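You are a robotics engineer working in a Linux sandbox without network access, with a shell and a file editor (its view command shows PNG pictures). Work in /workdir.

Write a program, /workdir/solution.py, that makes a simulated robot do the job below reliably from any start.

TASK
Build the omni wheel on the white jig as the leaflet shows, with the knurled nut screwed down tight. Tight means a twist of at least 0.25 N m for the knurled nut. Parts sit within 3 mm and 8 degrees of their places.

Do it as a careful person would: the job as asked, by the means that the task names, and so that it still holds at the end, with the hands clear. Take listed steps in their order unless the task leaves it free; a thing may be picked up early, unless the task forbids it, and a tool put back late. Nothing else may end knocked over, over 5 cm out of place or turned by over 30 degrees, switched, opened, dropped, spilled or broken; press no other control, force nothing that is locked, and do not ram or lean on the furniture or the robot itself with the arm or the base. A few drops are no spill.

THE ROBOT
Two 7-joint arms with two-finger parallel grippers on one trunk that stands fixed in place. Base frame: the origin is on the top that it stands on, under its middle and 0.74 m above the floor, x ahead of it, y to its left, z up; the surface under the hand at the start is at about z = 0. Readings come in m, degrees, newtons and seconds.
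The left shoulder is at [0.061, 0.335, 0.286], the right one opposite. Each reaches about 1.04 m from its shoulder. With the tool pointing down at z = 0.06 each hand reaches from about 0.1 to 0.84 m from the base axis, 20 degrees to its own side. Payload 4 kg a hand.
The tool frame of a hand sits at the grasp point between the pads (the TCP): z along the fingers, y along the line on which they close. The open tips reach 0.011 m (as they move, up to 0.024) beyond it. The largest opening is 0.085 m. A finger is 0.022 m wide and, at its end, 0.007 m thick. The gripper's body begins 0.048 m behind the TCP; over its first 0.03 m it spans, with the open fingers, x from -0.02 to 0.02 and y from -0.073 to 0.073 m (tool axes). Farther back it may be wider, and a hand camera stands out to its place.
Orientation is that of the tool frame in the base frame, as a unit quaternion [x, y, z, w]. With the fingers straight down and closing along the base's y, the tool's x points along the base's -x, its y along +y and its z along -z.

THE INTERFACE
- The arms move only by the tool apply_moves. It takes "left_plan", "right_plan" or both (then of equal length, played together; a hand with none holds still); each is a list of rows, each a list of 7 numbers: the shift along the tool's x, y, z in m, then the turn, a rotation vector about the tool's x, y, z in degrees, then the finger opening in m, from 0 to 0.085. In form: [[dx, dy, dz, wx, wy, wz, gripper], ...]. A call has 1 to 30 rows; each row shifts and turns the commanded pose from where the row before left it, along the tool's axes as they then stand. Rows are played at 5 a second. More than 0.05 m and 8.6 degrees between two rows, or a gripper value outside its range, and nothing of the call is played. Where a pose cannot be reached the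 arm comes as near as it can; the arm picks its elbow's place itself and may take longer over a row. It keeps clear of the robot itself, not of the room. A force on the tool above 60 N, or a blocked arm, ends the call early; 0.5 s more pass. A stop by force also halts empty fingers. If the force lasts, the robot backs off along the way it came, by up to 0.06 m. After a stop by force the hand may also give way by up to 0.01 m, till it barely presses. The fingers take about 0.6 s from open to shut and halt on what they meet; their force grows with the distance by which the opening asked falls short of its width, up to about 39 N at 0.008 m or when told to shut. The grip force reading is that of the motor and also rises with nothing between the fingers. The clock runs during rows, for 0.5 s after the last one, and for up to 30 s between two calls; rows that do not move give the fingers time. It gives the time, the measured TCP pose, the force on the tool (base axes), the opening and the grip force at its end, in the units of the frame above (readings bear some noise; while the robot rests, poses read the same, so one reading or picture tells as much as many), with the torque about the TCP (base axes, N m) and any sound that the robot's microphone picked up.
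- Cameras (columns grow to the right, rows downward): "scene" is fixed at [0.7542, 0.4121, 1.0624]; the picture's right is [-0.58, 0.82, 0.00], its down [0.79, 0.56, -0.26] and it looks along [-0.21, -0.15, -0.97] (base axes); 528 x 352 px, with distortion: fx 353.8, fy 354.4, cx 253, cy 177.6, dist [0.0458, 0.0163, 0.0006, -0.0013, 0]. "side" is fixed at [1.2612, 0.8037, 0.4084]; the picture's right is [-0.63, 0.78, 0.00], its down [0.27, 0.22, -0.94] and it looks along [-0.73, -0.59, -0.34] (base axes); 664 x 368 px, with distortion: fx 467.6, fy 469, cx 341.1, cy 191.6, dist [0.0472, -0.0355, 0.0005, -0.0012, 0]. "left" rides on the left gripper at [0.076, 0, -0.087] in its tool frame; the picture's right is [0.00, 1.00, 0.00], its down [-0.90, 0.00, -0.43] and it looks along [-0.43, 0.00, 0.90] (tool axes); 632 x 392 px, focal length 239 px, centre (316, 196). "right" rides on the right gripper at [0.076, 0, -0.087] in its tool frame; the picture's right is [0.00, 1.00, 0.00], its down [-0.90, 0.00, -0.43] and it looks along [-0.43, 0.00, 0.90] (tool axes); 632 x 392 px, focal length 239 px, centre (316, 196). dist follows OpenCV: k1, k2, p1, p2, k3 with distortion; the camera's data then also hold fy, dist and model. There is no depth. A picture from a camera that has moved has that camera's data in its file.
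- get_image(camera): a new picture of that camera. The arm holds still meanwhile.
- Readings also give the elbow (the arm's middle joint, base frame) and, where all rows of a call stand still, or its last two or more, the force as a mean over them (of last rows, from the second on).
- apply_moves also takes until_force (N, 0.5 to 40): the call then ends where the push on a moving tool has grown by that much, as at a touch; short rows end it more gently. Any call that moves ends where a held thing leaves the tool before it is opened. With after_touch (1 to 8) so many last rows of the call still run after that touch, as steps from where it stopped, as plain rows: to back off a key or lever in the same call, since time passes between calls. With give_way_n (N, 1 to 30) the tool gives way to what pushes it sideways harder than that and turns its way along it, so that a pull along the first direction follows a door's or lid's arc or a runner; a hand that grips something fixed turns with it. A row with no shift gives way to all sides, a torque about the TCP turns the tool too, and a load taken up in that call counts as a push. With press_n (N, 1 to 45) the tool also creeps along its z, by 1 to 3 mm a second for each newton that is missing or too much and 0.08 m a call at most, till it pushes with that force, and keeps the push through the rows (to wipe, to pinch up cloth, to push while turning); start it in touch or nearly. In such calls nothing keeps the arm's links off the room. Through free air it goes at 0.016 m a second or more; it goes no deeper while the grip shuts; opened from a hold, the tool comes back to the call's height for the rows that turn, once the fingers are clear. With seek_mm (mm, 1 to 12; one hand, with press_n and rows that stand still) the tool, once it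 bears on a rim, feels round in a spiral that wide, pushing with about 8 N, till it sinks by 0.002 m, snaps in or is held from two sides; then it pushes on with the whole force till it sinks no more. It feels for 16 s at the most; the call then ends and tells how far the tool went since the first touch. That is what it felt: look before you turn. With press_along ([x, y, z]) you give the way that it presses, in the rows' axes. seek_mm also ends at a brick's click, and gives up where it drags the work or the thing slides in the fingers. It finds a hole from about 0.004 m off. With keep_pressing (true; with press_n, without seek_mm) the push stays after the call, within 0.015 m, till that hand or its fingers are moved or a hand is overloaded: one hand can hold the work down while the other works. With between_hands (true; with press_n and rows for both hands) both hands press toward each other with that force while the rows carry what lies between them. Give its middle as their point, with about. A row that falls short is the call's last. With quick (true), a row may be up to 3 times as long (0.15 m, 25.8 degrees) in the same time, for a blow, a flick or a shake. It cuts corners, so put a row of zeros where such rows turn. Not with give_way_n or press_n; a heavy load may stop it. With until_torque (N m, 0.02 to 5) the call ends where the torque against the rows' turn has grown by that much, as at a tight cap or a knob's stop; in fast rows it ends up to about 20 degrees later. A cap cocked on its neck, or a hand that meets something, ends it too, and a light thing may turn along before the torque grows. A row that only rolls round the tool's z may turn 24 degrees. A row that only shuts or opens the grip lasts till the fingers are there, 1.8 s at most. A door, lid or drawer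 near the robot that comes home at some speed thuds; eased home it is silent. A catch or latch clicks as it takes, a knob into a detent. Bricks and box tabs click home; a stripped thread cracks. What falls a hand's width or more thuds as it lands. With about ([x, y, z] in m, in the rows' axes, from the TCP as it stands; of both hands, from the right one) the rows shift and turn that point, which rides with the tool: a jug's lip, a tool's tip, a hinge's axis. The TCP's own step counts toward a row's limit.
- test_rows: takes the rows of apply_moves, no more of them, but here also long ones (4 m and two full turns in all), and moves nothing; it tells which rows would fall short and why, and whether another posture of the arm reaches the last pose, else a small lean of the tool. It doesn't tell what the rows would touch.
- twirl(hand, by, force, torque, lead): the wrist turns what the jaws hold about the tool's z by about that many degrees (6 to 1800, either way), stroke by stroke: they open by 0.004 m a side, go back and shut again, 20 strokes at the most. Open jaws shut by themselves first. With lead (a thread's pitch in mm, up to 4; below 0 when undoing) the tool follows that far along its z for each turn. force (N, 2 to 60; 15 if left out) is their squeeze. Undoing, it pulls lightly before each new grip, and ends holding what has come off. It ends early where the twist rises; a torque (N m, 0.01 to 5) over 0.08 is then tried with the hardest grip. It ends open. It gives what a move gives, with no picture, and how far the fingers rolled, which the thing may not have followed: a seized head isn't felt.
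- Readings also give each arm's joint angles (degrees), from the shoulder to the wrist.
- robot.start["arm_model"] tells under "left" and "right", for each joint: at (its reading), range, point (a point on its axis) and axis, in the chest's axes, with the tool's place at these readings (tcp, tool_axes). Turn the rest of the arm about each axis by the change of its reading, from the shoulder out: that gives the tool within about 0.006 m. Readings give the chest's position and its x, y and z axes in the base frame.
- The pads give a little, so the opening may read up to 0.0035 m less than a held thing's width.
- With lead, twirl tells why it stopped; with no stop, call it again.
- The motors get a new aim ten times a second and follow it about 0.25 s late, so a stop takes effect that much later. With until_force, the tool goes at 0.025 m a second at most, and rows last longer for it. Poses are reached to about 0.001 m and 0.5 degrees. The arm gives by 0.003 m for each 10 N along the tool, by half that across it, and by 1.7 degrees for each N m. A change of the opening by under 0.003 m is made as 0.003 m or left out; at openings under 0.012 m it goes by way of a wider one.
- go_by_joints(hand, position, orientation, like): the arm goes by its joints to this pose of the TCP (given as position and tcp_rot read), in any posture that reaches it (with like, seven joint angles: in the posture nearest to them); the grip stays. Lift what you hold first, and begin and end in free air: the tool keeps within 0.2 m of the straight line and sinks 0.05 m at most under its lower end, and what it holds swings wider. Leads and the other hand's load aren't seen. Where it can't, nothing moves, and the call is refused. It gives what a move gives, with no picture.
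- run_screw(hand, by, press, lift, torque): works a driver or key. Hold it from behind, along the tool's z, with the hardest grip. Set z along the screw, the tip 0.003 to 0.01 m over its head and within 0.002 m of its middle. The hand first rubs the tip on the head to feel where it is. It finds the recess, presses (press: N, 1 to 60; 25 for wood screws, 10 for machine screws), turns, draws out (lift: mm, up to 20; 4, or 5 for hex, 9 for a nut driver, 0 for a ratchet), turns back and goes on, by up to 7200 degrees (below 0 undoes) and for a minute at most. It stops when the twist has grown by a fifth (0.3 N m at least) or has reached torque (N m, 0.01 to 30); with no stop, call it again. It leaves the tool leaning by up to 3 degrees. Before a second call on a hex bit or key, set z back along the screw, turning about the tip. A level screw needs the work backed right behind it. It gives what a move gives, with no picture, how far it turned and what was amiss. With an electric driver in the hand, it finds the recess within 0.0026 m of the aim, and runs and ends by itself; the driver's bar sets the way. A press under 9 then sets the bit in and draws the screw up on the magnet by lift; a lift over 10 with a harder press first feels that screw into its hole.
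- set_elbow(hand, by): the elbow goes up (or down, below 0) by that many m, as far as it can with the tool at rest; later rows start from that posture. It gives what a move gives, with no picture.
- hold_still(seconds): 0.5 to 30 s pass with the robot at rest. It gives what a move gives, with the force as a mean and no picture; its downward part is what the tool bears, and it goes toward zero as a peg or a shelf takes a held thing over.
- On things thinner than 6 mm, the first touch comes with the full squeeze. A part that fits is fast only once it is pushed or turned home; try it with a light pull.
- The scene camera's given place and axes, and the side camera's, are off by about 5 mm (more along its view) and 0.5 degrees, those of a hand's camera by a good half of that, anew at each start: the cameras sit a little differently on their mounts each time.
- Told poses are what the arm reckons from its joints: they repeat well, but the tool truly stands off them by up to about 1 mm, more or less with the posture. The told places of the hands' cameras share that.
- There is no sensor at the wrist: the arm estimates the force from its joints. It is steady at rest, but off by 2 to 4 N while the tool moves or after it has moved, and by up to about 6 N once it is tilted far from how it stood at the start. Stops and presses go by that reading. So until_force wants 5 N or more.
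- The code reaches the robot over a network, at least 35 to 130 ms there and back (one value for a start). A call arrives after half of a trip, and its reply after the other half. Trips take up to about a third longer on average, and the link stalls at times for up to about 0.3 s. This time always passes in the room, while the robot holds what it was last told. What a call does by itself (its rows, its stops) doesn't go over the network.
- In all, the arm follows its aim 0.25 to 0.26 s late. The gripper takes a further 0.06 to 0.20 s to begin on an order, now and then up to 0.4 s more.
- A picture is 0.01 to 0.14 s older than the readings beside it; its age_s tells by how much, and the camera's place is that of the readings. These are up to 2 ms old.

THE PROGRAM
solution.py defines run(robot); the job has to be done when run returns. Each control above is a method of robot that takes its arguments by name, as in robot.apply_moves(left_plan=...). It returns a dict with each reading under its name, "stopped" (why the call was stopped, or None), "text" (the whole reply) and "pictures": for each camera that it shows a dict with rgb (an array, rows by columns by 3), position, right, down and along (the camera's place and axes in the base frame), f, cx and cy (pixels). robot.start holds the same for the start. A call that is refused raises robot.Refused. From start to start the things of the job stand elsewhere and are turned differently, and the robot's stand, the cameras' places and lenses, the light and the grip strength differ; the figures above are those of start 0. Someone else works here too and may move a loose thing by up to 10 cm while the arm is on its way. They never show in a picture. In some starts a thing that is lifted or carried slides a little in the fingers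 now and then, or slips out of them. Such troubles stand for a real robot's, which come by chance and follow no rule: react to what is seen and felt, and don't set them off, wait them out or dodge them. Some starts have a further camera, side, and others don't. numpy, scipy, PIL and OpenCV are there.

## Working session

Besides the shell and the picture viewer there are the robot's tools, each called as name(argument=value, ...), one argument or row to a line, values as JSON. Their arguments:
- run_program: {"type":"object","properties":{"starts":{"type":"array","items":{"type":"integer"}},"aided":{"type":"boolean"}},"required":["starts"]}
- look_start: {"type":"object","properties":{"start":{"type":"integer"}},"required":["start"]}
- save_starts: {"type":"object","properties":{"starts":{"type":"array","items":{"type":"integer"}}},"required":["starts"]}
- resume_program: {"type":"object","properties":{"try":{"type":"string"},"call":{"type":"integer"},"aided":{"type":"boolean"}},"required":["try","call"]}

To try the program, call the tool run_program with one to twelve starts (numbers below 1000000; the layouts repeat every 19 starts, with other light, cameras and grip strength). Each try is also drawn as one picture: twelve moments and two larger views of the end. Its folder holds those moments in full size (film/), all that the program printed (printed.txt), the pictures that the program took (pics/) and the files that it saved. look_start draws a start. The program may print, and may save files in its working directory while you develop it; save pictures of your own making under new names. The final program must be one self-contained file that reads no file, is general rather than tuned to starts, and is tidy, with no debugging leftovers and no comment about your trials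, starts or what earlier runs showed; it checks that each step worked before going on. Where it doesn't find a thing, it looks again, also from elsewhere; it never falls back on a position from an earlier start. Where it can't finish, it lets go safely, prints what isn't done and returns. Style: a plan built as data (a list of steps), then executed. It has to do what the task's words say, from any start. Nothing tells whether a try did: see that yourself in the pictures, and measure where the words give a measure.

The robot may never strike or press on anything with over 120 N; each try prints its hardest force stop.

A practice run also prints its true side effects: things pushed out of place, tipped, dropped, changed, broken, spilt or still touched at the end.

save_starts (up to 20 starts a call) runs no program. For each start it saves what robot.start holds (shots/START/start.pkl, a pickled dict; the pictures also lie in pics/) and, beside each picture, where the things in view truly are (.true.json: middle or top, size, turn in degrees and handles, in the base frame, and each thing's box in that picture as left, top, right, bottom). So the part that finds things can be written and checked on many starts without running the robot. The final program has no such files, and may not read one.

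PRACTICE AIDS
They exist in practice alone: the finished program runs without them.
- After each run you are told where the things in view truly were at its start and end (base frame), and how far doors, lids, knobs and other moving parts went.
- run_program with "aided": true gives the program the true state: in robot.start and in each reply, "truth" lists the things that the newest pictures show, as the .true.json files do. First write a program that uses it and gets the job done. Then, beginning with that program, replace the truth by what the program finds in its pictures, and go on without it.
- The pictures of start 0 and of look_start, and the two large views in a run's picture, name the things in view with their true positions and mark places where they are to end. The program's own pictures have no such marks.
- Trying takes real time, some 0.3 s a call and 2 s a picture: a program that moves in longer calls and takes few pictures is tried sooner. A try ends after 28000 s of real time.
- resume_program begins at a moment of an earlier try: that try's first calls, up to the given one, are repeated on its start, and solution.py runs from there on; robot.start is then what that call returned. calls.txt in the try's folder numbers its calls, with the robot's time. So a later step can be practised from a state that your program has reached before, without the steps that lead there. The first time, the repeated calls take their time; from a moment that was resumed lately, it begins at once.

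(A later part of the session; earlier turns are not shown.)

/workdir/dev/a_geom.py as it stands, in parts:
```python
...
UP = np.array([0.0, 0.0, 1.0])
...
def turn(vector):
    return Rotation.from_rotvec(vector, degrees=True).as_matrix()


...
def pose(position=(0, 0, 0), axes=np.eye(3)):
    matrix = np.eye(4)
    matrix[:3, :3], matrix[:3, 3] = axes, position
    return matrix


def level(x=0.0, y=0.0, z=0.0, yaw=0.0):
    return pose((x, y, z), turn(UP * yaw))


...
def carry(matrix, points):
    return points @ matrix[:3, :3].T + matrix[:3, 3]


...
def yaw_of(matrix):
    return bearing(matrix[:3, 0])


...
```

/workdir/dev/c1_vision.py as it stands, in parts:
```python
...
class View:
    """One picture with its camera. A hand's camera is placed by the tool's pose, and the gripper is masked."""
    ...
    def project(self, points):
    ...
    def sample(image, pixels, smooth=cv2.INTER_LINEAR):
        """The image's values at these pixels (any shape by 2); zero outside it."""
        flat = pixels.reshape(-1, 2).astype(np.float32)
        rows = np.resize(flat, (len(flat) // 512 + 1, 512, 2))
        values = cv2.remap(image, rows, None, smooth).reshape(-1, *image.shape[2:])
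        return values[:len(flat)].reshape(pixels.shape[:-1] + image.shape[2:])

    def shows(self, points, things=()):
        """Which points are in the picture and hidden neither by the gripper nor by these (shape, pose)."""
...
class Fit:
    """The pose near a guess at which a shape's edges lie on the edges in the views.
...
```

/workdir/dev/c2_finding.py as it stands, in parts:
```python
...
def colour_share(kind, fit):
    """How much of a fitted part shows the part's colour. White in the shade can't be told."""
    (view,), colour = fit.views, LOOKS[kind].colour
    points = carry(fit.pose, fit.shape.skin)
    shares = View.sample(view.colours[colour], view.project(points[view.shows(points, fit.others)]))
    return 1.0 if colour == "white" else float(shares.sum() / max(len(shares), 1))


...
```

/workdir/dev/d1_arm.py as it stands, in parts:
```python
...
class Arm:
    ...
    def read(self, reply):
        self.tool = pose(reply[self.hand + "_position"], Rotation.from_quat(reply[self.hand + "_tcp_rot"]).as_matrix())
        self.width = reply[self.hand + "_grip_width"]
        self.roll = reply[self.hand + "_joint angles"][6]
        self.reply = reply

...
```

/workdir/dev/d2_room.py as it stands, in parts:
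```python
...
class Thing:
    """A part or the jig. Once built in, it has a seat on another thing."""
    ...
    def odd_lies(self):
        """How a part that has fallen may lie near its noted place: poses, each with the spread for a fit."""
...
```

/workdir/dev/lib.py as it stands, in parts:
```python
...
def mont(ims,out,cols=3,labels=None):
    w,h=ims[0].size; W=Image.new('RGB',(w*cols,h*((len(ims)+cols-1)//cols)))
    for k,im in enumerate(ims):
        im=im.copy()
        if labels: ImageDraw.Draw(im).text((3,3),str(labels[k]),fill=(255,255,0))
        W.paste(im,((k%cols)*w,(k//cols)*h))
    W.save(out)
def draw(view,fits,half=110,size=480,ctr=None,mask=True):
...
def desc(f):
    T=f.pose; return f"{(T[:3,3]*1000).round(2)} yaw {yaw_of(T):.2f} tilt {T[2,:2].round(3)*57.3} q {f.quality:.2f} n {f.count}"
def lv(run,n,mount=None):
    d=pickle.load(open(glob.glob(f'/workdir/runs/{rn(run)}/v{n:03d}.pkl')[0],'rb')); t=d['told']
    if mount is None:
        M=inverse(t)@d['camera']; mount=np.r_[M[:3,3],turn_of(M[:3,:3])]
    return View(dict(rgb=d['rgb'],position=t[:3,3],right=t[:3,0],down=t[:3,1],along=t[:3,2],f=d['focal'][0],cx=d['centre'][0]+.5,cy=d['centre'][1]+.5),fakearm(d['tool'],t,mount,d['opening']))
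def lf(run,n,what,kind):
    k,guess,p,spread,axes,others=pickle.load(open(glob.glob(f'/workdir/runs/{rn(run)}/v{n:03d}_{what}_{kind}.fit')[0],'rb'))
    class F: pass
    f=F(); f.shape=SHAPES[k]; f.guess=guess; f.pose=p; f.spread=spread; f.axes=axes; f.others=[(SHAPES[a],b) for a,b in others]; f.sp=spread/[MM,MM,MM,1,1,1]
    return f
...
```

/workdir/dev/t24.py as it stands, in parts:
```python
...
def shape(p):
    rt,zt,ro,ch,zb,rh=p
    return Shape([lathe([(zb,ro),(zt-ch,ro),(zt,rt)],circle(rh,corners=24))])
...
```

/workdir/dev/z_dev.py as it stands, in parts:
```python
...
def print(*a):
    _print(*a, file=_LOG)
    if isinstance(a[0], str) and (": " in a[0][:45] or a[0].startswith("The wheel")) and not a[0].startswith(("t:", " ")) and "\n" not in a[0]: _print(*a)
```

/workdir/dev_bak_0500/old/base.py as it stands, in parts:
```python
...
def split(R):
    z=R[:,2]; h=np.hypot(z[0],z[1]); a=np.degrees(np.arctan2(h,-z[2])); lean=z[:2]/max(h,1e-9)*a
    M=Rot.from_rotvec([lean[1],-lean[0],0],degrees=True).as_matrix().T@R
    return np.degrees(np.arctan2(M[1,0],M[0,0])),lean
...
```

```bash
cd /workdir; awk '/STEP roller 3 in the hub/,/STEP roller 5/' runs/023_start311/log.txt | grep -v "lower\|down\|  id" | cut -c1-260 | head -120
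```

```text
STEP roller 3 in the hub plate 203.3
  v39 measure roller [ 688.3 -174.4   17.9] yaw 0.7 d [ 0.2 -0.2 -0.1  0.   0.   2. ] q 0.62 n 141
    gripped roller (0, True) err [ 0.2 -0.2  1. ] F [1.6, -1.7, 0.3] w 0.0231 g 33.0 t 211.0 [   1   65  -35   56   34   67 -121]
INJECT carry roller at [ 0.619 -0.125  0.062]
    None [ 0.6181 -0.1244  0.0808] 0.0 220.4
roller 3 in the hub plate: the part slipped out of the fingers
  snap v40
  v41 measure hub [ 495.  -201.9   19.3] yaw -0.3 d [ 0.2  0.1 -0.2 -0.  -0.   0.1] q 0.70 n 854
  v41 measure roller [ 454.2 -171.2   27.4] yaw 143.7 d [ 0.5 -0.5  0.1  0.   0.   0.1] q 0.15 n 100
      rejected
  v42 measure hub [ 494.9 -201.9   19.4] yaw -0.5 d [-0.2 -0.1  0.1  0.  -0.  -0.1] q 0.72 n 970
  v42 measure roller [ 454.6 -171.5   27.4] yaw 143.3 d [-0.  -0.5 -0.   0.   0.  -0.3] q 0.20 n 112
      rejected
  v43 measure hub [ 494.9 -201.6   19.2] yaw -0.6 d [ 0.1  0.4 -0.2 -0.  -0.  -0.1] q 0.78 n 1025
  v43 measure roller [ 453.3 -172.2   27.2] yaw 143.4 d [ 0.4  1.3 -0.  -0.   0.  -0. ] q 0.27 n 107
      rejected
  v44 measure hub [ 495.4 -202.    19.2] yaw -0.5 d [ 0.5 -0.4  0.   0.   0.   0.1] q 0.79 n 885
  v44 measure roller [ 455.5 -170.3   27.1] yaw 143.6 d [ 0.4 -1.8 -0.1  0.1  0.   0. ] q 0.36 n 110
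      rejected
leaflet 0.8356310725212097 [0.46  0.097 0.   ] 0.0
survey [] [('washer', 215, -333, 0, 0), ('nut', 160, -74, 0, 0), ('roller', 792, -174, 18, 179), ('roller', 739, -174, 18, 179), ('roller', 844, -174, 18, 2), ('roller', 792, -258, 18, -1), ('roller', 844, -260, 18, 178), ('roller', 739, -258, 18, -2), ('rolle
  v48 measure roller [ 688.3 -258.3   17.9] yaw -0.0 d [ 0.5  0.3 -0.1  0.   0.   1.4] q 0.56 n 141
    gripped roller (0, True) err [-0.4 -0.3 -0. ] F [2.5, -0.6, -0.6] w 0.0231 g 33.0 t 257.3 [-154  -69 -124   60  -53   75  -68]
  v49 held roller [ 454.5 -172.9   72.4] yaw 143.6 d [-0.2  0.1  0.2  0.   0.  -0.2] q 0.67 n 81
  v49 wide roller [ 454.5 -173.1   72.2] yaw 143.6 d [-0.3  0.1  0.4  0.  -0.2 -0.2] q 0.69 n 81
  v49 measure hub [ 495.4 -202.1   19.6] yaw -0.4 d [-0.  -0.1  0.4  0.  -0.   0.1] q 0.80 n 713
    WIGGLE (0.0, 1.6, 0.0)  err [ 0.   1.  -0.2] F [-0.7, -1.2, 0.7] w 0.0231 g 32.6 t 274.0 
    let go roller  err [ 0.   0.2 -0.1] F [0.5, -1.1, 0.9] w 0.0287 g 0.1 t 276.1 [-124  -41 -145  118  -16   20   39]
  v50 measure hub [ 495.4 -202.2   19.5] yaw -1.4 d [-0.1 -0.  -0.1 -0.  -0.1 -1. ] q 0.81 n 837
  v50 measure roller [ 454.9 -171.4   27.3] yaw 143.3 d [ 0.3  0.1 -0.1 -0.   0.   0.6] q 0.62 n 117
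   seat miss [ 0.32  0.1  -0.14]
STEP roller 4 in the hub plate 278.9
  v51 measure roller [668.7 -28.2   9. ] yaw 68.2 d [  3.9  -3.4  -3.   -3.6   0.  -29.3] q 0.59 n 141
      ODD tilt 12
roller 4 in the hub plate: the roller can't be reached
  snap v52
  v53 measure hub [ 495.4 -202.2   19.5] yaw -1.4 d [0. 0. 0. 0. 0. 0.] q 0.00 n 0
      rejected
  v53 measure roller [ 453.8 -230.9   27.5] yaw -145.4 d [0. 0. 0. 0. 0. 0.] q 0.00 n 0
      rejected
  v54 measure hub [ 495.3 -201.8   19.4] yaw -1.4 d [-0.1  0.4 -0.1  0.  -0.   0. ] q 0.78 n 962
  v54 measure roller [ 454.5 -231.7   27.3] yaw -145.3 d [ 0.   1.5 -0.  -0.   0.   0.1] q 0.32 n 109
      rejected
  v55 measure hub [ 495.1 -201.2   19.4] yaw -1.4 d [-0.3  0.6 -0.  -0.   0.  -0. ] q 0.77 n 943
  v55 measure roller [ 453.5 -230.4   27.3] yaw -145.4 d [ 0.2  0.4 -0.  -0.   0.  -0.1] q 0.21 n 111
      rejected
  v56 measure hub [ 495.3 -201.7   19.3] yaw -1.3 d [ 0.3 -0.5 -0.1  0.   0.1  0.1] q 0.81 n 923
  v56 measure roller [ 453.2 -229.3   27.2] yaw -145.2 d [-0.2 -1.3 -0.1  0.   0.   0. ] q 0.31 n 108
      rejected
leaflet 0.8481412529945374 [0.46  0.097 0.   ] 0.0
survey [] [('washer', 216, -333, 0, 0), ('nut', 160, -75, 0, 0), ('roller', 740, -174, 18, 177), ('roller', 793, -174, 18, 177), ('roller', 792, -260, 18, 0), ('roller', 845, -174, 18, 4), ('roller', 845, -259, 18, 180), ('roller', 739, -259, 18, 0), ('middle'
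  v60 measure roller [668.5 -28.1   9.3] yaw 68.4 d [  4.3  -2.5  -2.7  -2.3   0.  -29.9] q 0.61 n 142
      ODD tilt 13
roller 4 in the hub plate: the roller can't be reached
  snap v61
  v62 measure hub [ 495.3 -201.7   19.3] yaw -1.3 d [0. 0. 0. 0. 0. 0.] q 0.00 n 0
      rejected
  v62 measure roller [ 453.8 -230.5   27.3] yaw -145.3 d [0. 0. 0. 0. 0. 0.] q 0.00 n 0
      rejected
  v63 measure hub [ 494.9 -201.7   19.4] yaw -1.3 d [-0.4  0.   0.1 -0.  -0.1 -0. ] q 0.75 n 965
  v63 measure roller [ 454.2 -231.8   27.3] yaw -145.3 d [ 0.   1.6  0.  -0.   0.  -0. ] q 0.33 n 109
      rejected
  v64 measure hub [ 495.  -201.3   19.4] yaw -1.4 d [ 0.1  0.4  0.  -0.  -0.  -0.1] q 0.78 n 898
  v64 measure roller [ 453.5 -230.5   27.3] yaw -145.7 d [ 0.2  0.4 -0.   0.   0.  -0.3] q 0.22 n 113
      rejected
  v65 measure hub [ 495.6 -201.9   19.3] yaw -1.3 d [ 0.6 -0.6 -0.1  0.   0.   0.1] q 0.80 n 931
  v65 measure roller [ 453.8 -229.7   27.1] yaw -145.2 d [-0.3 -1.  -0.1 -0.   0.   0.1] q 0.29 n 108
      rejected
leaflet 0.8406752943992615 [0.46  0.097 0.   ] 0.0
survey [] [('washer', 216, -333, 0, 0), ('nut', 161, -74, 0, 0), ('roller', 793, -174, 18, 177), ('roller', 793, -260, 18, 0), ('roller', 740, -174, 18, 177), ('roller', 740, -260, 18, 178), ('roller', 845, -173, 18, 3), ('roller', 845, -260, 18, 177), ('middl
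  v69 measure roller [669.5 -28.2  11.8] yaw 69.2 d [  2.5  -1.9  -0.2   0.    0.  -24.1] q 0.67 n 135
  v70 measure roller [669.3 -28.1  11.8] yaw 68.1 d [ 0.1  0.2  0.   0.   0.  -1.1] q 0.84 n 120
roller 4 in the hub plate: the roller can't be reached
  snap v71
  v72 measure hub [ 495.6 -201.9   19.3] yaw -1.3 d [0. 0. 0. 0. 0. 0.] q 0.00 n 0
      rejected
  v72 measure roller [ 454.1 -230.7   27.2] yaw -145.3 d [0. 0. 0. 0. 0. 0.] q 0.00 n 0
      rejected
  v73 measure hub [ 495.  -201.8   19.3] yaw -1.3 d [-0.7  0.1  0.  -0.  -0.  -0. ] q 0.77 n 970
  v73 measure roller [ 454.3 -231.4   27.2] yaw -145.5 d [-0.2  1.3 -0.  -0.   0.  -0.2] q 0.33 n 109
      rejected
  v74 measure hub [ 495.1 -201.2   19.5] yaw -1.4 d [ 0.1  0.6  0.2 -0.  -0.  -0. ] q 0.78 n 904
  v74 measure roller [ 453.7 -230.6   27.3] yaw -145.5 d [ 0.2  0.7 -0.1  0.   0.  -0.1] q 0.21 n 112
      rejected
  v75 measure hub [ 495.5 -201.8   19.6] yaw -1.5 d [ 0.4 -0.6  0.1  0.1  0.  -0.1] q 0.81 n 932
  v75 measure roller [ 453.4 -229.4   27.4] yaw -145.4 d [-0.2 -1.1 -0.1  0.   0.   0.1] q 0.29 n 108
      rejected
leaflet 0.8398300409317017 [0.46  0.097 0.   ] 0.0
survey [] [('washer', 216, -333, 0, 0), ('nut', 160, -74, 0, 0), ('roller', 739, -174, 18, 178), ('roller', 792, -174, 18, 3), ('roller', 792, -260, 18, 0), ('roller', 844, -260, 18, 178), ('roller', 739, -259, 18, 0), ('roller', 845, -174, 18, 3), ('middle', 
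  v79 measure roller [669.2 -28.   12.3] yaw 70.0 d [  3.4  -2.4   0.3   3.7   0.  -27.6] q 0.63 n 135
      ODD tilt 11
roller 4 in the hub plate: the roller can't be reached
  snap v80
  v81 measure hub [ 495.5 -201.8   19.6] yaw -1.5 d [0. 0. 0. 0. 0. 0.] q 0.00 n 0
      rejected
  v81 measure roller [ 453.8 -230.5   27.5] yaw -145.5 d [0. 0. 0. 0. 0. 0.] q 0.00 n 0
      rejected
  v82 measure hub [ 495.  -201.8   19.5] yaw -1.4 d [-0.5  0.  -0.1 -0.  -0.1  0.1] q 0.76 n 949
  v82 measure roller [ 454.2 -231.6   27.4] yaw -145.4 d [ 0.   1.3  0.  -0.   0.  -0. ] q 0.30 n 109
      rejected
  v83 measure hub [ 494.9 -201.3   19.6] yaw -1.4 d [-0.1  0.5  0.  -0.   0.  -0. ] q 0.78 n 906
  v83 measure roller [ 453.8 -231.    27.4] yaw -145.4 d [ 0.2  1.  -0.1 -0.   0.   0. ] q 0.22 n 108
      rejected
  v84 measure hub [ 495.4 -201.7   19.5] yaw -1.3 d [ 0.5 -0.4 -0.1  0.   0.1  0.1] q 0.80 n 923
  v84 measure roller [ 453.5 -229.5   27.3] yaw -145.2 d [-0.2 -1.  -0.1 -0.   0.   0.1] q 0.27 n 108
      rejected
leaflet 0.8478360176086426 [0.46  0.097 0.   ] 0.0
survey [] [('washer', 216, -333, 0, 0), ('nut', 160, -74, 0, 0), ('roller', 739, -174, 18, 179), ('roller', 793, -174, 18, 177), ('roller', 739, -260, 18, 0), ('roller', 845, -174, 18, 2), ('roller', 793, -260, 18, 178), ('roller', 845, -259, 18, 0), ('middle'
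  v88 measure roller [668.6 -28.1  10.8] yaw 68.7 d [  3.2  -1.3  -1.2  11.9   0.  -25.5] q 0.72 n 135
      ODD tilt 4
roller 4 in the hub plate: the roller can't be reached
  snap v89
  v90 measure hub [ 495.4 -201.7   19.5] yaw -1.3 d [0. 0. 0. 0. 0. 0.] q 0.00 n 20
      rejected
  v90 measure roller [ 453.8 -230.5   27.4] yaw -145.3 d [0. 0. 0. 0. 0. 0.] q 0.00 n 0
      rejected
  v91 measure hub [ 495.2 -201.7   19.4] yaw -1.4 d [-0.3  0.  -0.1 -0.  -0.1 -0.1] q 0.78 n 966
  v91 measure roller [ 454.3 -231.4   27.3] yaw -145.5 d [-0.   1.3  0.  -0.1  0.  -0.1] q 0.29 n 109
      rejected
  v92 measure hub [ 495.  -201.2   19.5] yaw -1.3 d [-0.2  0.5  0.1 -0.  -0.   0.1] q 0.79 n 942
```

```bash
cd /workdir; grep -B3 "seat miss" runs/023_start300/log.txt runs/023_start311/log.txt | grep "measure roller" | cut -c1-170; awk '/STEP roller 5 in the hub/,/STEP middle/' runs/023_start300/log.txt | grep -v "lower\|down\|^survey\| id" | cut -c1-170 | head -40; awk '/STEP roller 5 in the middle/,0' runs/023_start311/log.txt | grep -v "measure hub\|measure middle\|rejected\|^survey\| id\|leaflet" | cut -c1-170 | head -70
```

```text
runs/023_start300/log.txt-  v33 measure roller [546.4 231.7  27.5] yaw 36.1 d [ 0.3 -0.4 -0.1 -0.   0.   0.3] q 0.59 n 115
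runs/023_start300/log.txt-  v36 measure roller [490.5 250.1  27.4] yaw 107.8 d [-0.2 -0.4 -0.1 -0.   0.   0.4] q 0.61 n 115
runs/023_start300/log.txt-  v49 measure roller [454.3 200.9  27.5] yaw -179.6 d [ 0.2  0.3 -0.1  0.   0.  -0.3] q 0.65 n 115
runs/023_start300/log.txt-  v75 measure roller [490.4 154.1  27.6] yaw -107.7 d [-0.3  0.5 -0.1  0.   0.  -0.2] q 0.64 n 114
runs/023_start300/log.txt-  v79 measure roller [547.7 173.4  27.8] yaw -35.5 d [ 0.6  1.5 -0.1 -0.1  0.   0. ] q 0.37 n 113
runs/023_start300/log.txt-  v103 measure roller [520.5 250.8  52.9] yaw 72.5 d [ 0.3  0.2 -0.1 -0.1  0.   0.1] q 0.52 n 116
runs/023_start300/log.txt-  v106 measure roller [464.9 232.5  52.7] yaw 144.2 d [-0.1 -0.7 -0.1 -0.1  0.  -0.2] q 0.41 n 113
runs/023_start300/log.txt-  v118 measure roller [464.6 172.4  52.7] yaw -143.4 d [-0.2  0.1 -0.   0.1  0.   0. ] q 0.45 n 117
runs/023_start300/log.txt-  v130 measure roller [521.4 154.1  53.1] yaw -71.6 d [ 0.3  0.1 -0.1  0.1  0.  -0.2] q 0.56 n 117
runs/023_start300/log.txt-  v133 measure roller [555.6 204.1  53. ] yaw 0.6 d [-0.2  0.9 -0.1  0.1  0.  -0.1] q 0.36 n 111
runs/023_start311/log.txt-  v26 measure roller [ 545.  -202.6   27.1] yaw -0.4 d [-0.4 -0.5 -0.1 -0.   0.  -0. ] q 0.67 n 113
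runs/023_start311/log.txt-  v38 measure roller [ 511.  -154.3   27.4] yaw 71.8 d [-0.3 -0.3 -0.1 -0.   0.   0.3] q 0.61 n 115
runs/023_start311/log.txt-  v50 measure roller [ 454.9 -171.4   27.3] yaw 143.3 d [ 0.3  0.1 -0.1 -0.   0.   0.6] q 0.62 n 117
runs/023_start311/log.txt-  v102 measure roller [ 453.5 -229.6   27.3] yaw -145.3 d [-0.3 -1.2 -0.1  0.   0.   0. ] q 0.30 n 108
runs/023_start311/log.txt-  v105 measure roller [ 509.7 -249.6   27.2] yaw -73.2 d [-0.2  0.6 -0.1  0.   0.   0.2] q 0.75 n 108
runs/023_start311/log.txt-  v111 measure roller [ 537.1 -174.2   52.9] yaw 33.7 d [-0.2 -0.2 -0.  -0.   0.   0.1] q 0.47 n 115
runs/023_start311/log.txt-  v115 measure roller [ 481.7 -152.5   52.9] yaw 105.5 d [ 0.3 -0.4 -0.1 -0.   0.   0.2] q 0.53 n 114
runs/023_start311/log.txt-  v118 measure roller [ 444.4 -198.3   52.8] yaw 177.3 d [ 0.1 -0.6 -0.1 -0.   0.   0.1] q 0.59 n 112
runs/023_start311/log.txt-  v130 measure roller [ 477.4 -248.8   52.7] yaw -110.9 d [-0.2 -0.   0.   0.   0.  -0.2] q 0.57 n 116
STEP roller 5 in the hub plate 430.3
  v76 measure roller [261.  175.5  18. ] yaw 0.5 d [ 0.5  0.7 -0.   0.   0.  -1.5] q 0.61 n 139
    gripped roller (0, True) err [-0.  -0.2 -0.7] F [-2.3, 1.1, 1.4] w 0.0231 g 33.7 t 438.4 [-131  -30 -158  141  -45   15  104]
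INJECT lift roller at [0.262 0.175 0.058]
    None [0.2621 0.175  0.0755] 0.0 443.4
roller 5 in the hub plate: the part slipped out of the fingers
  snap v77
  v78 measure hub [505.5 202.2  19.8] yaw 36.5 d [ 0.4 -0.2 -0.  -0.   0.  -0. ] q 0.66 n 586
  v78 measure roller [546.7 172.9  27.8] yaw -35.5 d [0. 0. 0. 0. 0. 0.] q 0.00 n 7
      rejected
  v79 measure hub [505.2 201.9  19.8] yaw 36.5 d [-0.5 -0.1  0.  -0.  -0.1 -0. ] q 0.74 n 836
  v79 measure roller [547.7 173.4  27.8] yaw -35.5 d [ 0.6  1.5 -0.1 -0.1  0.   0. ] q 0.37 n 113
   seat miss [ 0.56  1.46 -0.08]
STEP middle plate on the hub 449.1
STEP roller 5 in the middle plate 672.4
  v131 measure roller [ 844.4 -258.1   18. ] yaw 178.8 d [-0.6 -1.1 -0.   0.   0.  -0.9] q 0.58 n 141
    down 0.008  err [ 0.1 -0.1  0.1] F [1.2, -1.2, 1.7] w 0.0292 g 0.0 t 678.1 
    down 0.0  err [0.2 0.  0.4] F [1.7, -4.3, 2.6] w 0.0292 g 0.0 t 679.0 
    gripped roller (15, True) err [0.3 0.  0.4] F [1.7, -4.4, 2.6] w 0.0231 g 32.6 t 680.2 [-162  -83  -95   32  -85   78  -78]
INJECT carry roller at [ 0.643 -0.241  0.083]
    None [ 0.6444 -0.2438  0.1028] 0.0 690.9
roller 5 in the middle plate: the part slipped out of the fingers
  snap v132
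  v133 measure roller [ 534.7 -233.3   52.7] yaw -38.3 d [0. 0. 0. 0. 0. 0.] q 0.00 n 0
  v134 measure roller [ 535.5 -233.1   52.7] yaw -38.5 d [ 0.8  0.7 -0.1 -0.   0.  -0. ] q 0.34 n 113
  v135 measure roller [ 534.5 -233.7   52.9] yaw -38.4 d [ 0.7 -0.5 -0.1 -0.   0.   0.2] q 0.41 n 116
  v136 measure roller [ 535.3 -232.2   52.8] yaw -38.7 d [-0.3  1.3 -0.1 -0.   0.  -0.1] q 0.21 n 105
  v140 measure roller [ 647.5 -262.6   17.8] yaw 82.8 d [ 1.  -1.1 -0.2  0.   0.   3.2] q 0.61 n 141
    down 0.008  err [0.3 0.4 0.4] F [-0.2, -0.8, 2.5] w 0.0308 g 0.0 t 723.5 
    down 0.0  err [0.5 0.3 7.2] F [-1.4, -0.1, 14.0] w 0.0308 g 0.4 t 724.4 
roller 5 in the middle plate: the fingers met something beside the roller
  snap v141
  v142 measure roller [ 534.9 -233.7   52.9] yaw -38.9 d [-0.1  0.4 -0.  -0.   0.  -0. ] q 0.23 n 66
  v143 measure roller [ 535.4 -233.1   52.7] yaw -38.5 d [ 0.7  0.6 -0.1 -0.   0.   0.1] q 0.36 n 114
  v144 measure roller [ 534.7 -233.7   52.7] yaw -38.5 d [ 0.4 -0.5 -0.  -0.   0.   0. ] q 0.33 n 117
  v145 measure roller [ 535.4 -232.1   52.5] yaw -38.8 d [-0.4  1.4 -0.1 -0.   0.  -0.3] q 0.24 n 106
  v149 measure roller [ 647.  -262.8   18. ] yaw 82.8 d [-0.9 -0.9  0.   0.   0.   0.2] q 0.70 n 120
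    down 0.008  err [-0.1  0.  -0.4] F [0.7, -0.3, 1.7] w 0.0564 g 0.1 t 756.4 
    down 0.0  err [ 2.4 -0.2  4.9] F [0.8, -1.9, 11.2] w 0.0571 g 1.3 t 757.4 
roller 5 in the middle plate: the fingers met something beside the roller
  snap v150
  v151 measure roller [ 534.1 -234.3   52.6] yaw -38.7 d [ 0.2 -1.3 -0.1  0.   0.  -0.1] q 0.38 n 105
  v152 measure roller [ 534.8 -232.2   52.6] yaw -39.0 d [-0.4  1.  -0.  -0.   0.  -0.4] q 0.35 n 108
  v153 measure roller [ 534.6 -233.9   52.4] yaw -38.5 d [ 0.5 -0.6 -0.   0.   0.   0.1] q 0.39 n 116
  v154 measure roller [ 535.1 -232.7   52.3] yaw -38.6 d [-0.4  0.5 -0.  -0.   0.  -0. ] q 0.22 n 113
  v158 measure roller [ 646.6 -262.3   15.3] yaw 82.8 d [ 0.2 -0.6 -2.7 -0.4  0.   1.9] q 0.61 n 141
      ODD tilt 0
    down 0.008  err [-0.2 -0.3  2. ] F [0.1, -0.4, 5.0] w 0.0308 g 0.2 t 792.8 
    down 0.0  err [-0.4 -2.6  9.3] F [-5.5, -1.9, 15.7] w 0.0316 g 3.1 t 793.7 
roller 5 in the middle plate: the fingers met something beside the roller
  snap v159
  v160 measure roller [ 534.  -233.4   52.6] yaw -39.0 d [-0.2  0.4  0.   0.   0.  -0. ] q 0.25 n 64
  v161 measure roller [ 535.6 -233.3   52.5] yaw -38.5 d [ 0.8  0.7 -0.1 -0.   0.   0.1] q 0.37 n 114
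  v162 measure roller [ 534.6 -233.6   52.7] yaw -38.7 d [ 0.4 -0.4 -0.  -0.   0.  -0.1] q 0.34 n 121
  v163 measure roller [ 535.1 -232.1   52.4] yaw -38.7 d [-0.4  1.3 -0.1 -0.   0.  -0.2] q 0.22 n 107
  v167 measure roller [ 647.  -262.6   18. ] yaw 82.3 d [-0.5 -0.3  0.   0.   0.   0.7] q 0.70 n 119
    down 0.008  err [ 0.1 -0.1  0. ] F [0.6, -1.2, 2.1] w 0.0568 g 0.0 t 825.7 
    down 0.0  err [ 1.7 -0.3  5. ] F [0.0, 0.8, 9.3] w 0.0576 g 1.4 t 826.6 
roller 5 in the middle plate: the fingers met something beside the roller
  snap v168
  v169 measure roller [ 534.  -234.5   52.4] yaw -38.6 d [ 0.2 -1.4 -0.1  0.   0.  -0.1] q 0.37 n 106
  v170 measure roller [ 535.8 -233.2   52.6] yaw -38.7 d [ 0.8  1.  -0.1 -0.1  0.  -0. ] q 0.35 n 112
  v171 measure roller [ 534.8 -233.6   52.6] yaw -38.6 d [ 0.5 -0.4 -0.  -0.   0.  -0. ] q 0.37 n 118
  v172 measure roller [ 535.4 -231.8   52.3] yaw -38.6 d [-0.4  1.6 -0.1 -0.   0.  -0. ] q 0.23 n 105
  v176 measure roller [ 646.7 -262.2   15.3] yaw 82.6 d [ 1.1  0.2 -2.7 -0.5  0.   4. ] q 0.63 n 141
      ODD tilt 1
    down 0.008  err [-0.  -0.5  1.9] F [-1.8, -0.3, 7.1] w 0.0304 g 0.0 t 862.5 
    down 0.0  err [-0.1 -2.3  9.2] F [-6.3, -1.8, 17.8] w 0.0316 g 2.6 t 863.5 
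roller 5 in the middle plate: the fingers met something beside the roller
  snap v177
  v178 measure roller [ 534.4 -233.5   52.6] yaw -39.1 d [-0.2  0.4  0.   0.   0.  -0. ] q 0.25 n 67
  v179 measure roller [ 535.7 -233.1   52.5] yaw -38.5 d [ 0.7  0.8 -0.1 -0.   0.   0. ] q 0.34 n 113
  v180 measure roller [ 534.8 -233.8   52.5] yaw -38.7 d [ 0.5 -0.5 -0.  -0.   0.  -0.1] q 0.38 n 119
  v181 measure roller [ 534.9 -232.8   52.5] yaw -38.8 d [-0.3  0.5 -0.   0.   0.  -0.2] q 0.23 n 116
  v185 measure roller [ 647.4 -262.7   18. ] yaw 82.5 d [ 0.2 -1.2 -0.   0.   0.   2. ] q 0.74 n 120
    down 0.008  err [-0.2 -0.3 -0.2] F [-0.6, -0.1, 1.9] w 0.0571 g 0.0 t 895.2 
    down 0.0  err [ 1.2 -0.3  5. ] F [-0.5, -0.5, 7.3] w 0.0576 g 1.2 t 896.2 
roller 5 in the middle plate: the fingers met something beside the roller
  snap v186
  v187 measure roller [ 534.1 -234.3   52.6] yaw -38.6 d [ 0.2 -1.4 -0.1  0.   0.  -0.1] q 0.35 n 105
  v188 measure roller [ 535.5 -233.2   52.5] yaw -38.4 d [ 0.8  0.8 -0.1 -0.   0.   0.1] q 0.36 n 112
  v189 measure roller [ 534.3 -234.    52.7] yaw -38.5 d [ 0.6 -0.5 -0.   0.   0.   0.1] q 0.37 n 117
  v190 measure roller [ 535.1 -232.1   52.4] yaw -38.8 d [-0.3  1.4 -0.1 -0.   0.  -0.2] q 0.22 n 106
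  v194 measure roller [ 647.7 -262.5   17.8] yaw 82.8 d [ 0.1 -1.6 -0.2  0.   0.   2.4] q 0.60 n 141
```

View /workdir/runs/023_start311/film.png

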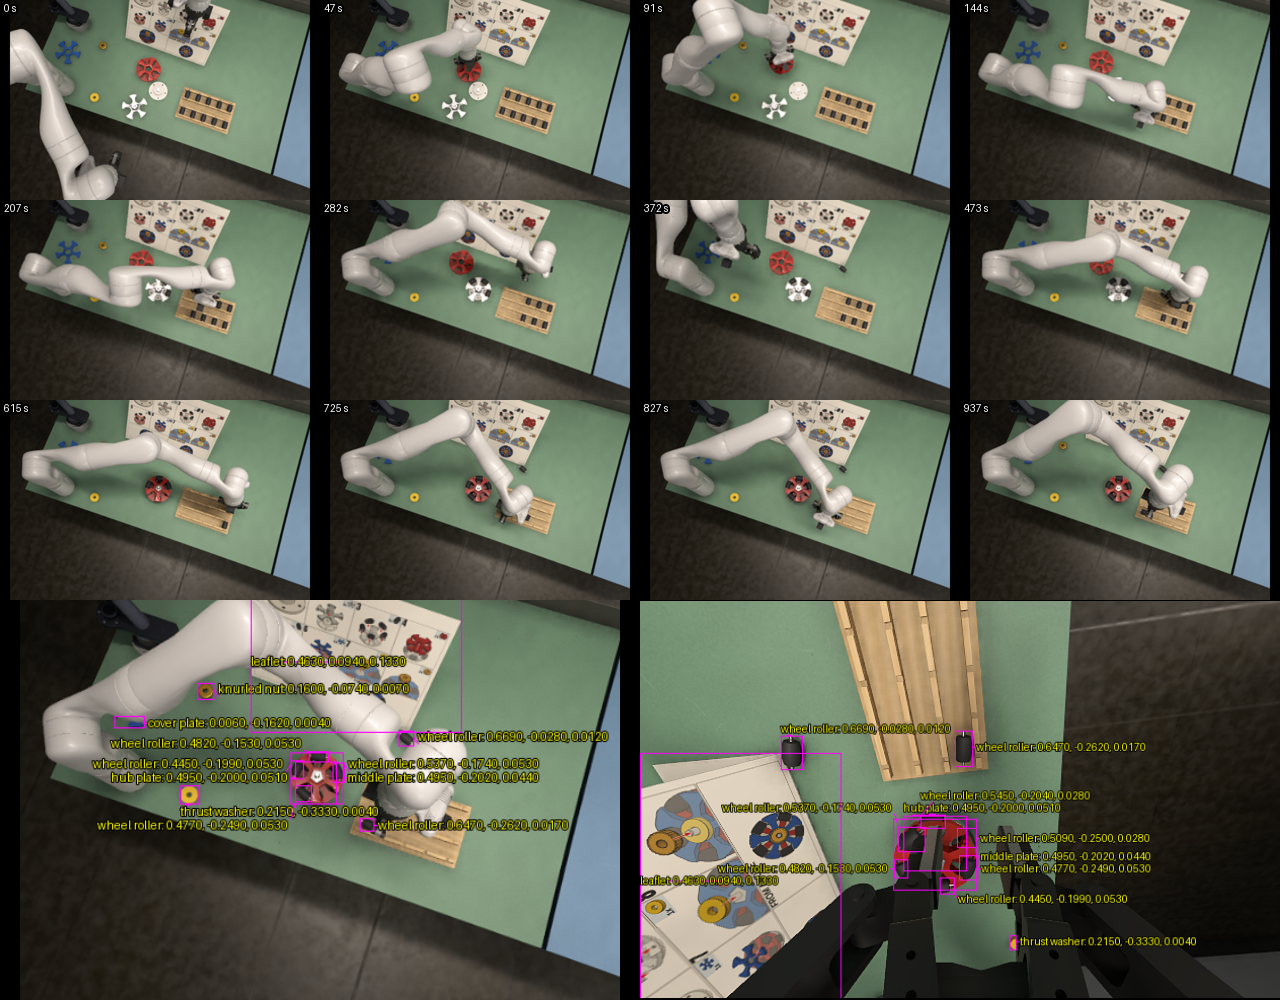

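```bash
cd /workdir; cat > dev/t34.py <<'E'
import sys; sys.path.insert(0,'dev')
from lib import *
import re
rows=[]
for run in sorted(os.path.basename(d) for r in ('013','020','021','023') for d in glob.glob(f'runs/{r}_*')):
    L=open(f'runs/{run}/log.txt').read().split('\n'); last=''
    for i,l in enumerate(L):
        if 'let go' in l: last='go'
        if 'snap' in l: last='snap'
        m=re.match(r'  v(\d+) measure (\w+) .* q ([\d.]+) n (\d+)',l)
        if m and m[2]=='roller' and float(m[3])>0.2:
            F=lf(run,int(m[1]),'measure','roller')
            if F.sp[0]>0.6: continue
            v=lv(run,int(m[1])); F.views=[v]; s=colour_share('roller',F)
            p=carry(F.pose,F.shape.skin); px=v.project(p[v.shows(p,F.others)]); g=View.sample(v.rgb,px).mean(1)
            rows.append((run,int(m[1]),last,float(m[3]),s,F.pose[2,3]>0.04,np.percentile(g,75),int(m[4])))
pickle.dump(rows,open('/tmp/R34.pkl','wb'))
for up in (False,True):
    for last in ('go','snap'):
        r=np.array([(x[3],x[4],x[3]*x[4]**3,x[6]) for x in rows if x[5]==up and x[2]==last]); print(up,last,len(r)); print(np.percentile(r,[0,5,50,95,100],axis=0).round(2).T)
print(sorted([(round(x[4],2),x[3],x[0],x[1],x[7]) for x in rows if x[2]=='snap'])[-14:])
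ims=[]
for run,n in (('023_start300',79),('023_start311',102),('023_start300',133),('023_start300',59)):
    v=lv(run,n); F=lf(run,n,'measure','roller'); ims.append(draw(v,F,half=60,size=300))
t=Thing('roller',level(.3121,.2592,.018,0)); v=lv('023_start300',59); F=lf('023_start300',59,'measure','roller')
for g,s in [(t.pose,(3,3,.3,0,0,4)),*t.odd_lies()]:
    f=Fit([v],t.shape,g,s,turn(UP*yaw_of(g)),F.others); print(desc(f),round(colour_share('roller',f),2))
mont(ims,'t.png',4)
E
export OMP_NUM_THREADS=1 OPENBLAS_NUM_THREADS=1; time python3 dev/t34.py
```

```text
False go 137
[[  0.26   0.46   0.67   0.78   0.82]
 [  0.29   0.94   0.96   0.98   0.98]
 [  0.01   0.41   0.58   0.71   0.74]
 [ 32.9   37.76  50.75  69.9  170.81]]
False snap 107
[[  0.21   0.21   0.27   0.35   0.39]
 [  0.06   0.12   0.33   0.58   0.71]
 [  0.     0.     0.01   0.04   0.12]
 [ 63.47  69.71 101.49 179.48 195.64]]
True go 130
[[ 0.22  0.36  0.54  0.66  0.71]
 [ 0.83  0.86  0.91  0.93  0.94]
 [ 0.18  0.26  0.39  0.5   0.53]
 [24.84 35.41 47.83 62.91 73.84]]
True snap 53
[[  0.21   0.22   0.33   0.46   0.56]
 [  0.04   0.05   0.11   0.2    0.21]
 [  0.     0.     0.     0.     0.  ]
 [ 45.98  52.07  63.27 128.89 146.43]]
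[(0.5, 0.29, '023_start311', 93, 107), (0.5, 0.3, '023_start311', 102, 108), (0.51, 0.26, '021_start307', 38, 108), (0.51, 0.29, '023_start311', 65, 108), (0.52, 0.27, '023_start311', 84, 108), (0.55, 0.21, '021_start316', 71, 111), (0.56, 0.21, '021_start316', 98, 112), (0.57, 0.21, '021_start316', 107, 113), (0.58, 0.21, '021_start300', 80, 113), (0.58, 0.37, '023_start300', 79, 113), (0.61, 0.22, '021_start300', 98, 112), (0.64, 0.28, '021_start300', 58, 109), (0.67, 0.38, '021_start316', 67, 107), (0.71, 0.33, '021_start300', 67, 109)]
[312.32 259.03  17.96] yaw 1.39 tilt [0. 0.] q 0.48 n 139 0.96
[312.34 258.1   17.73] yaw 1.55 tilt [  0.2292 -26.931 ] q 0.54 n 120 0.94
[312.41 258.94  18.08] yaw 0.61 tilt [  0.0573 -19.6539] q 0.63 n 139 0.94
[312.41 258.92  18.  ] yaw 0.57 tilt [ -0.     -19.0809] q 0.62 n 139 0.94
[312.41 258.88  17.91] yaw 0.57 tilt [ -0.1146 -18.2787] q 0.61 n 140 0.94
[312.27 258.01  18.64] yaw 1.90 tilt [ 0.0573 17.1327] q 0.46 n 134 0.98
[312.27 258.88  19.97] yaw 1.42 tilt [-0.1146 18.6225] q 0.46 n 133 0.98
[312.25 258.59  21.23] yaw 2.63 tilt [-0.4011 25.9569] q 0.40 n 136 0.99
real	0m31.775s
user	0m30.050s
sys	0m1.531s
```

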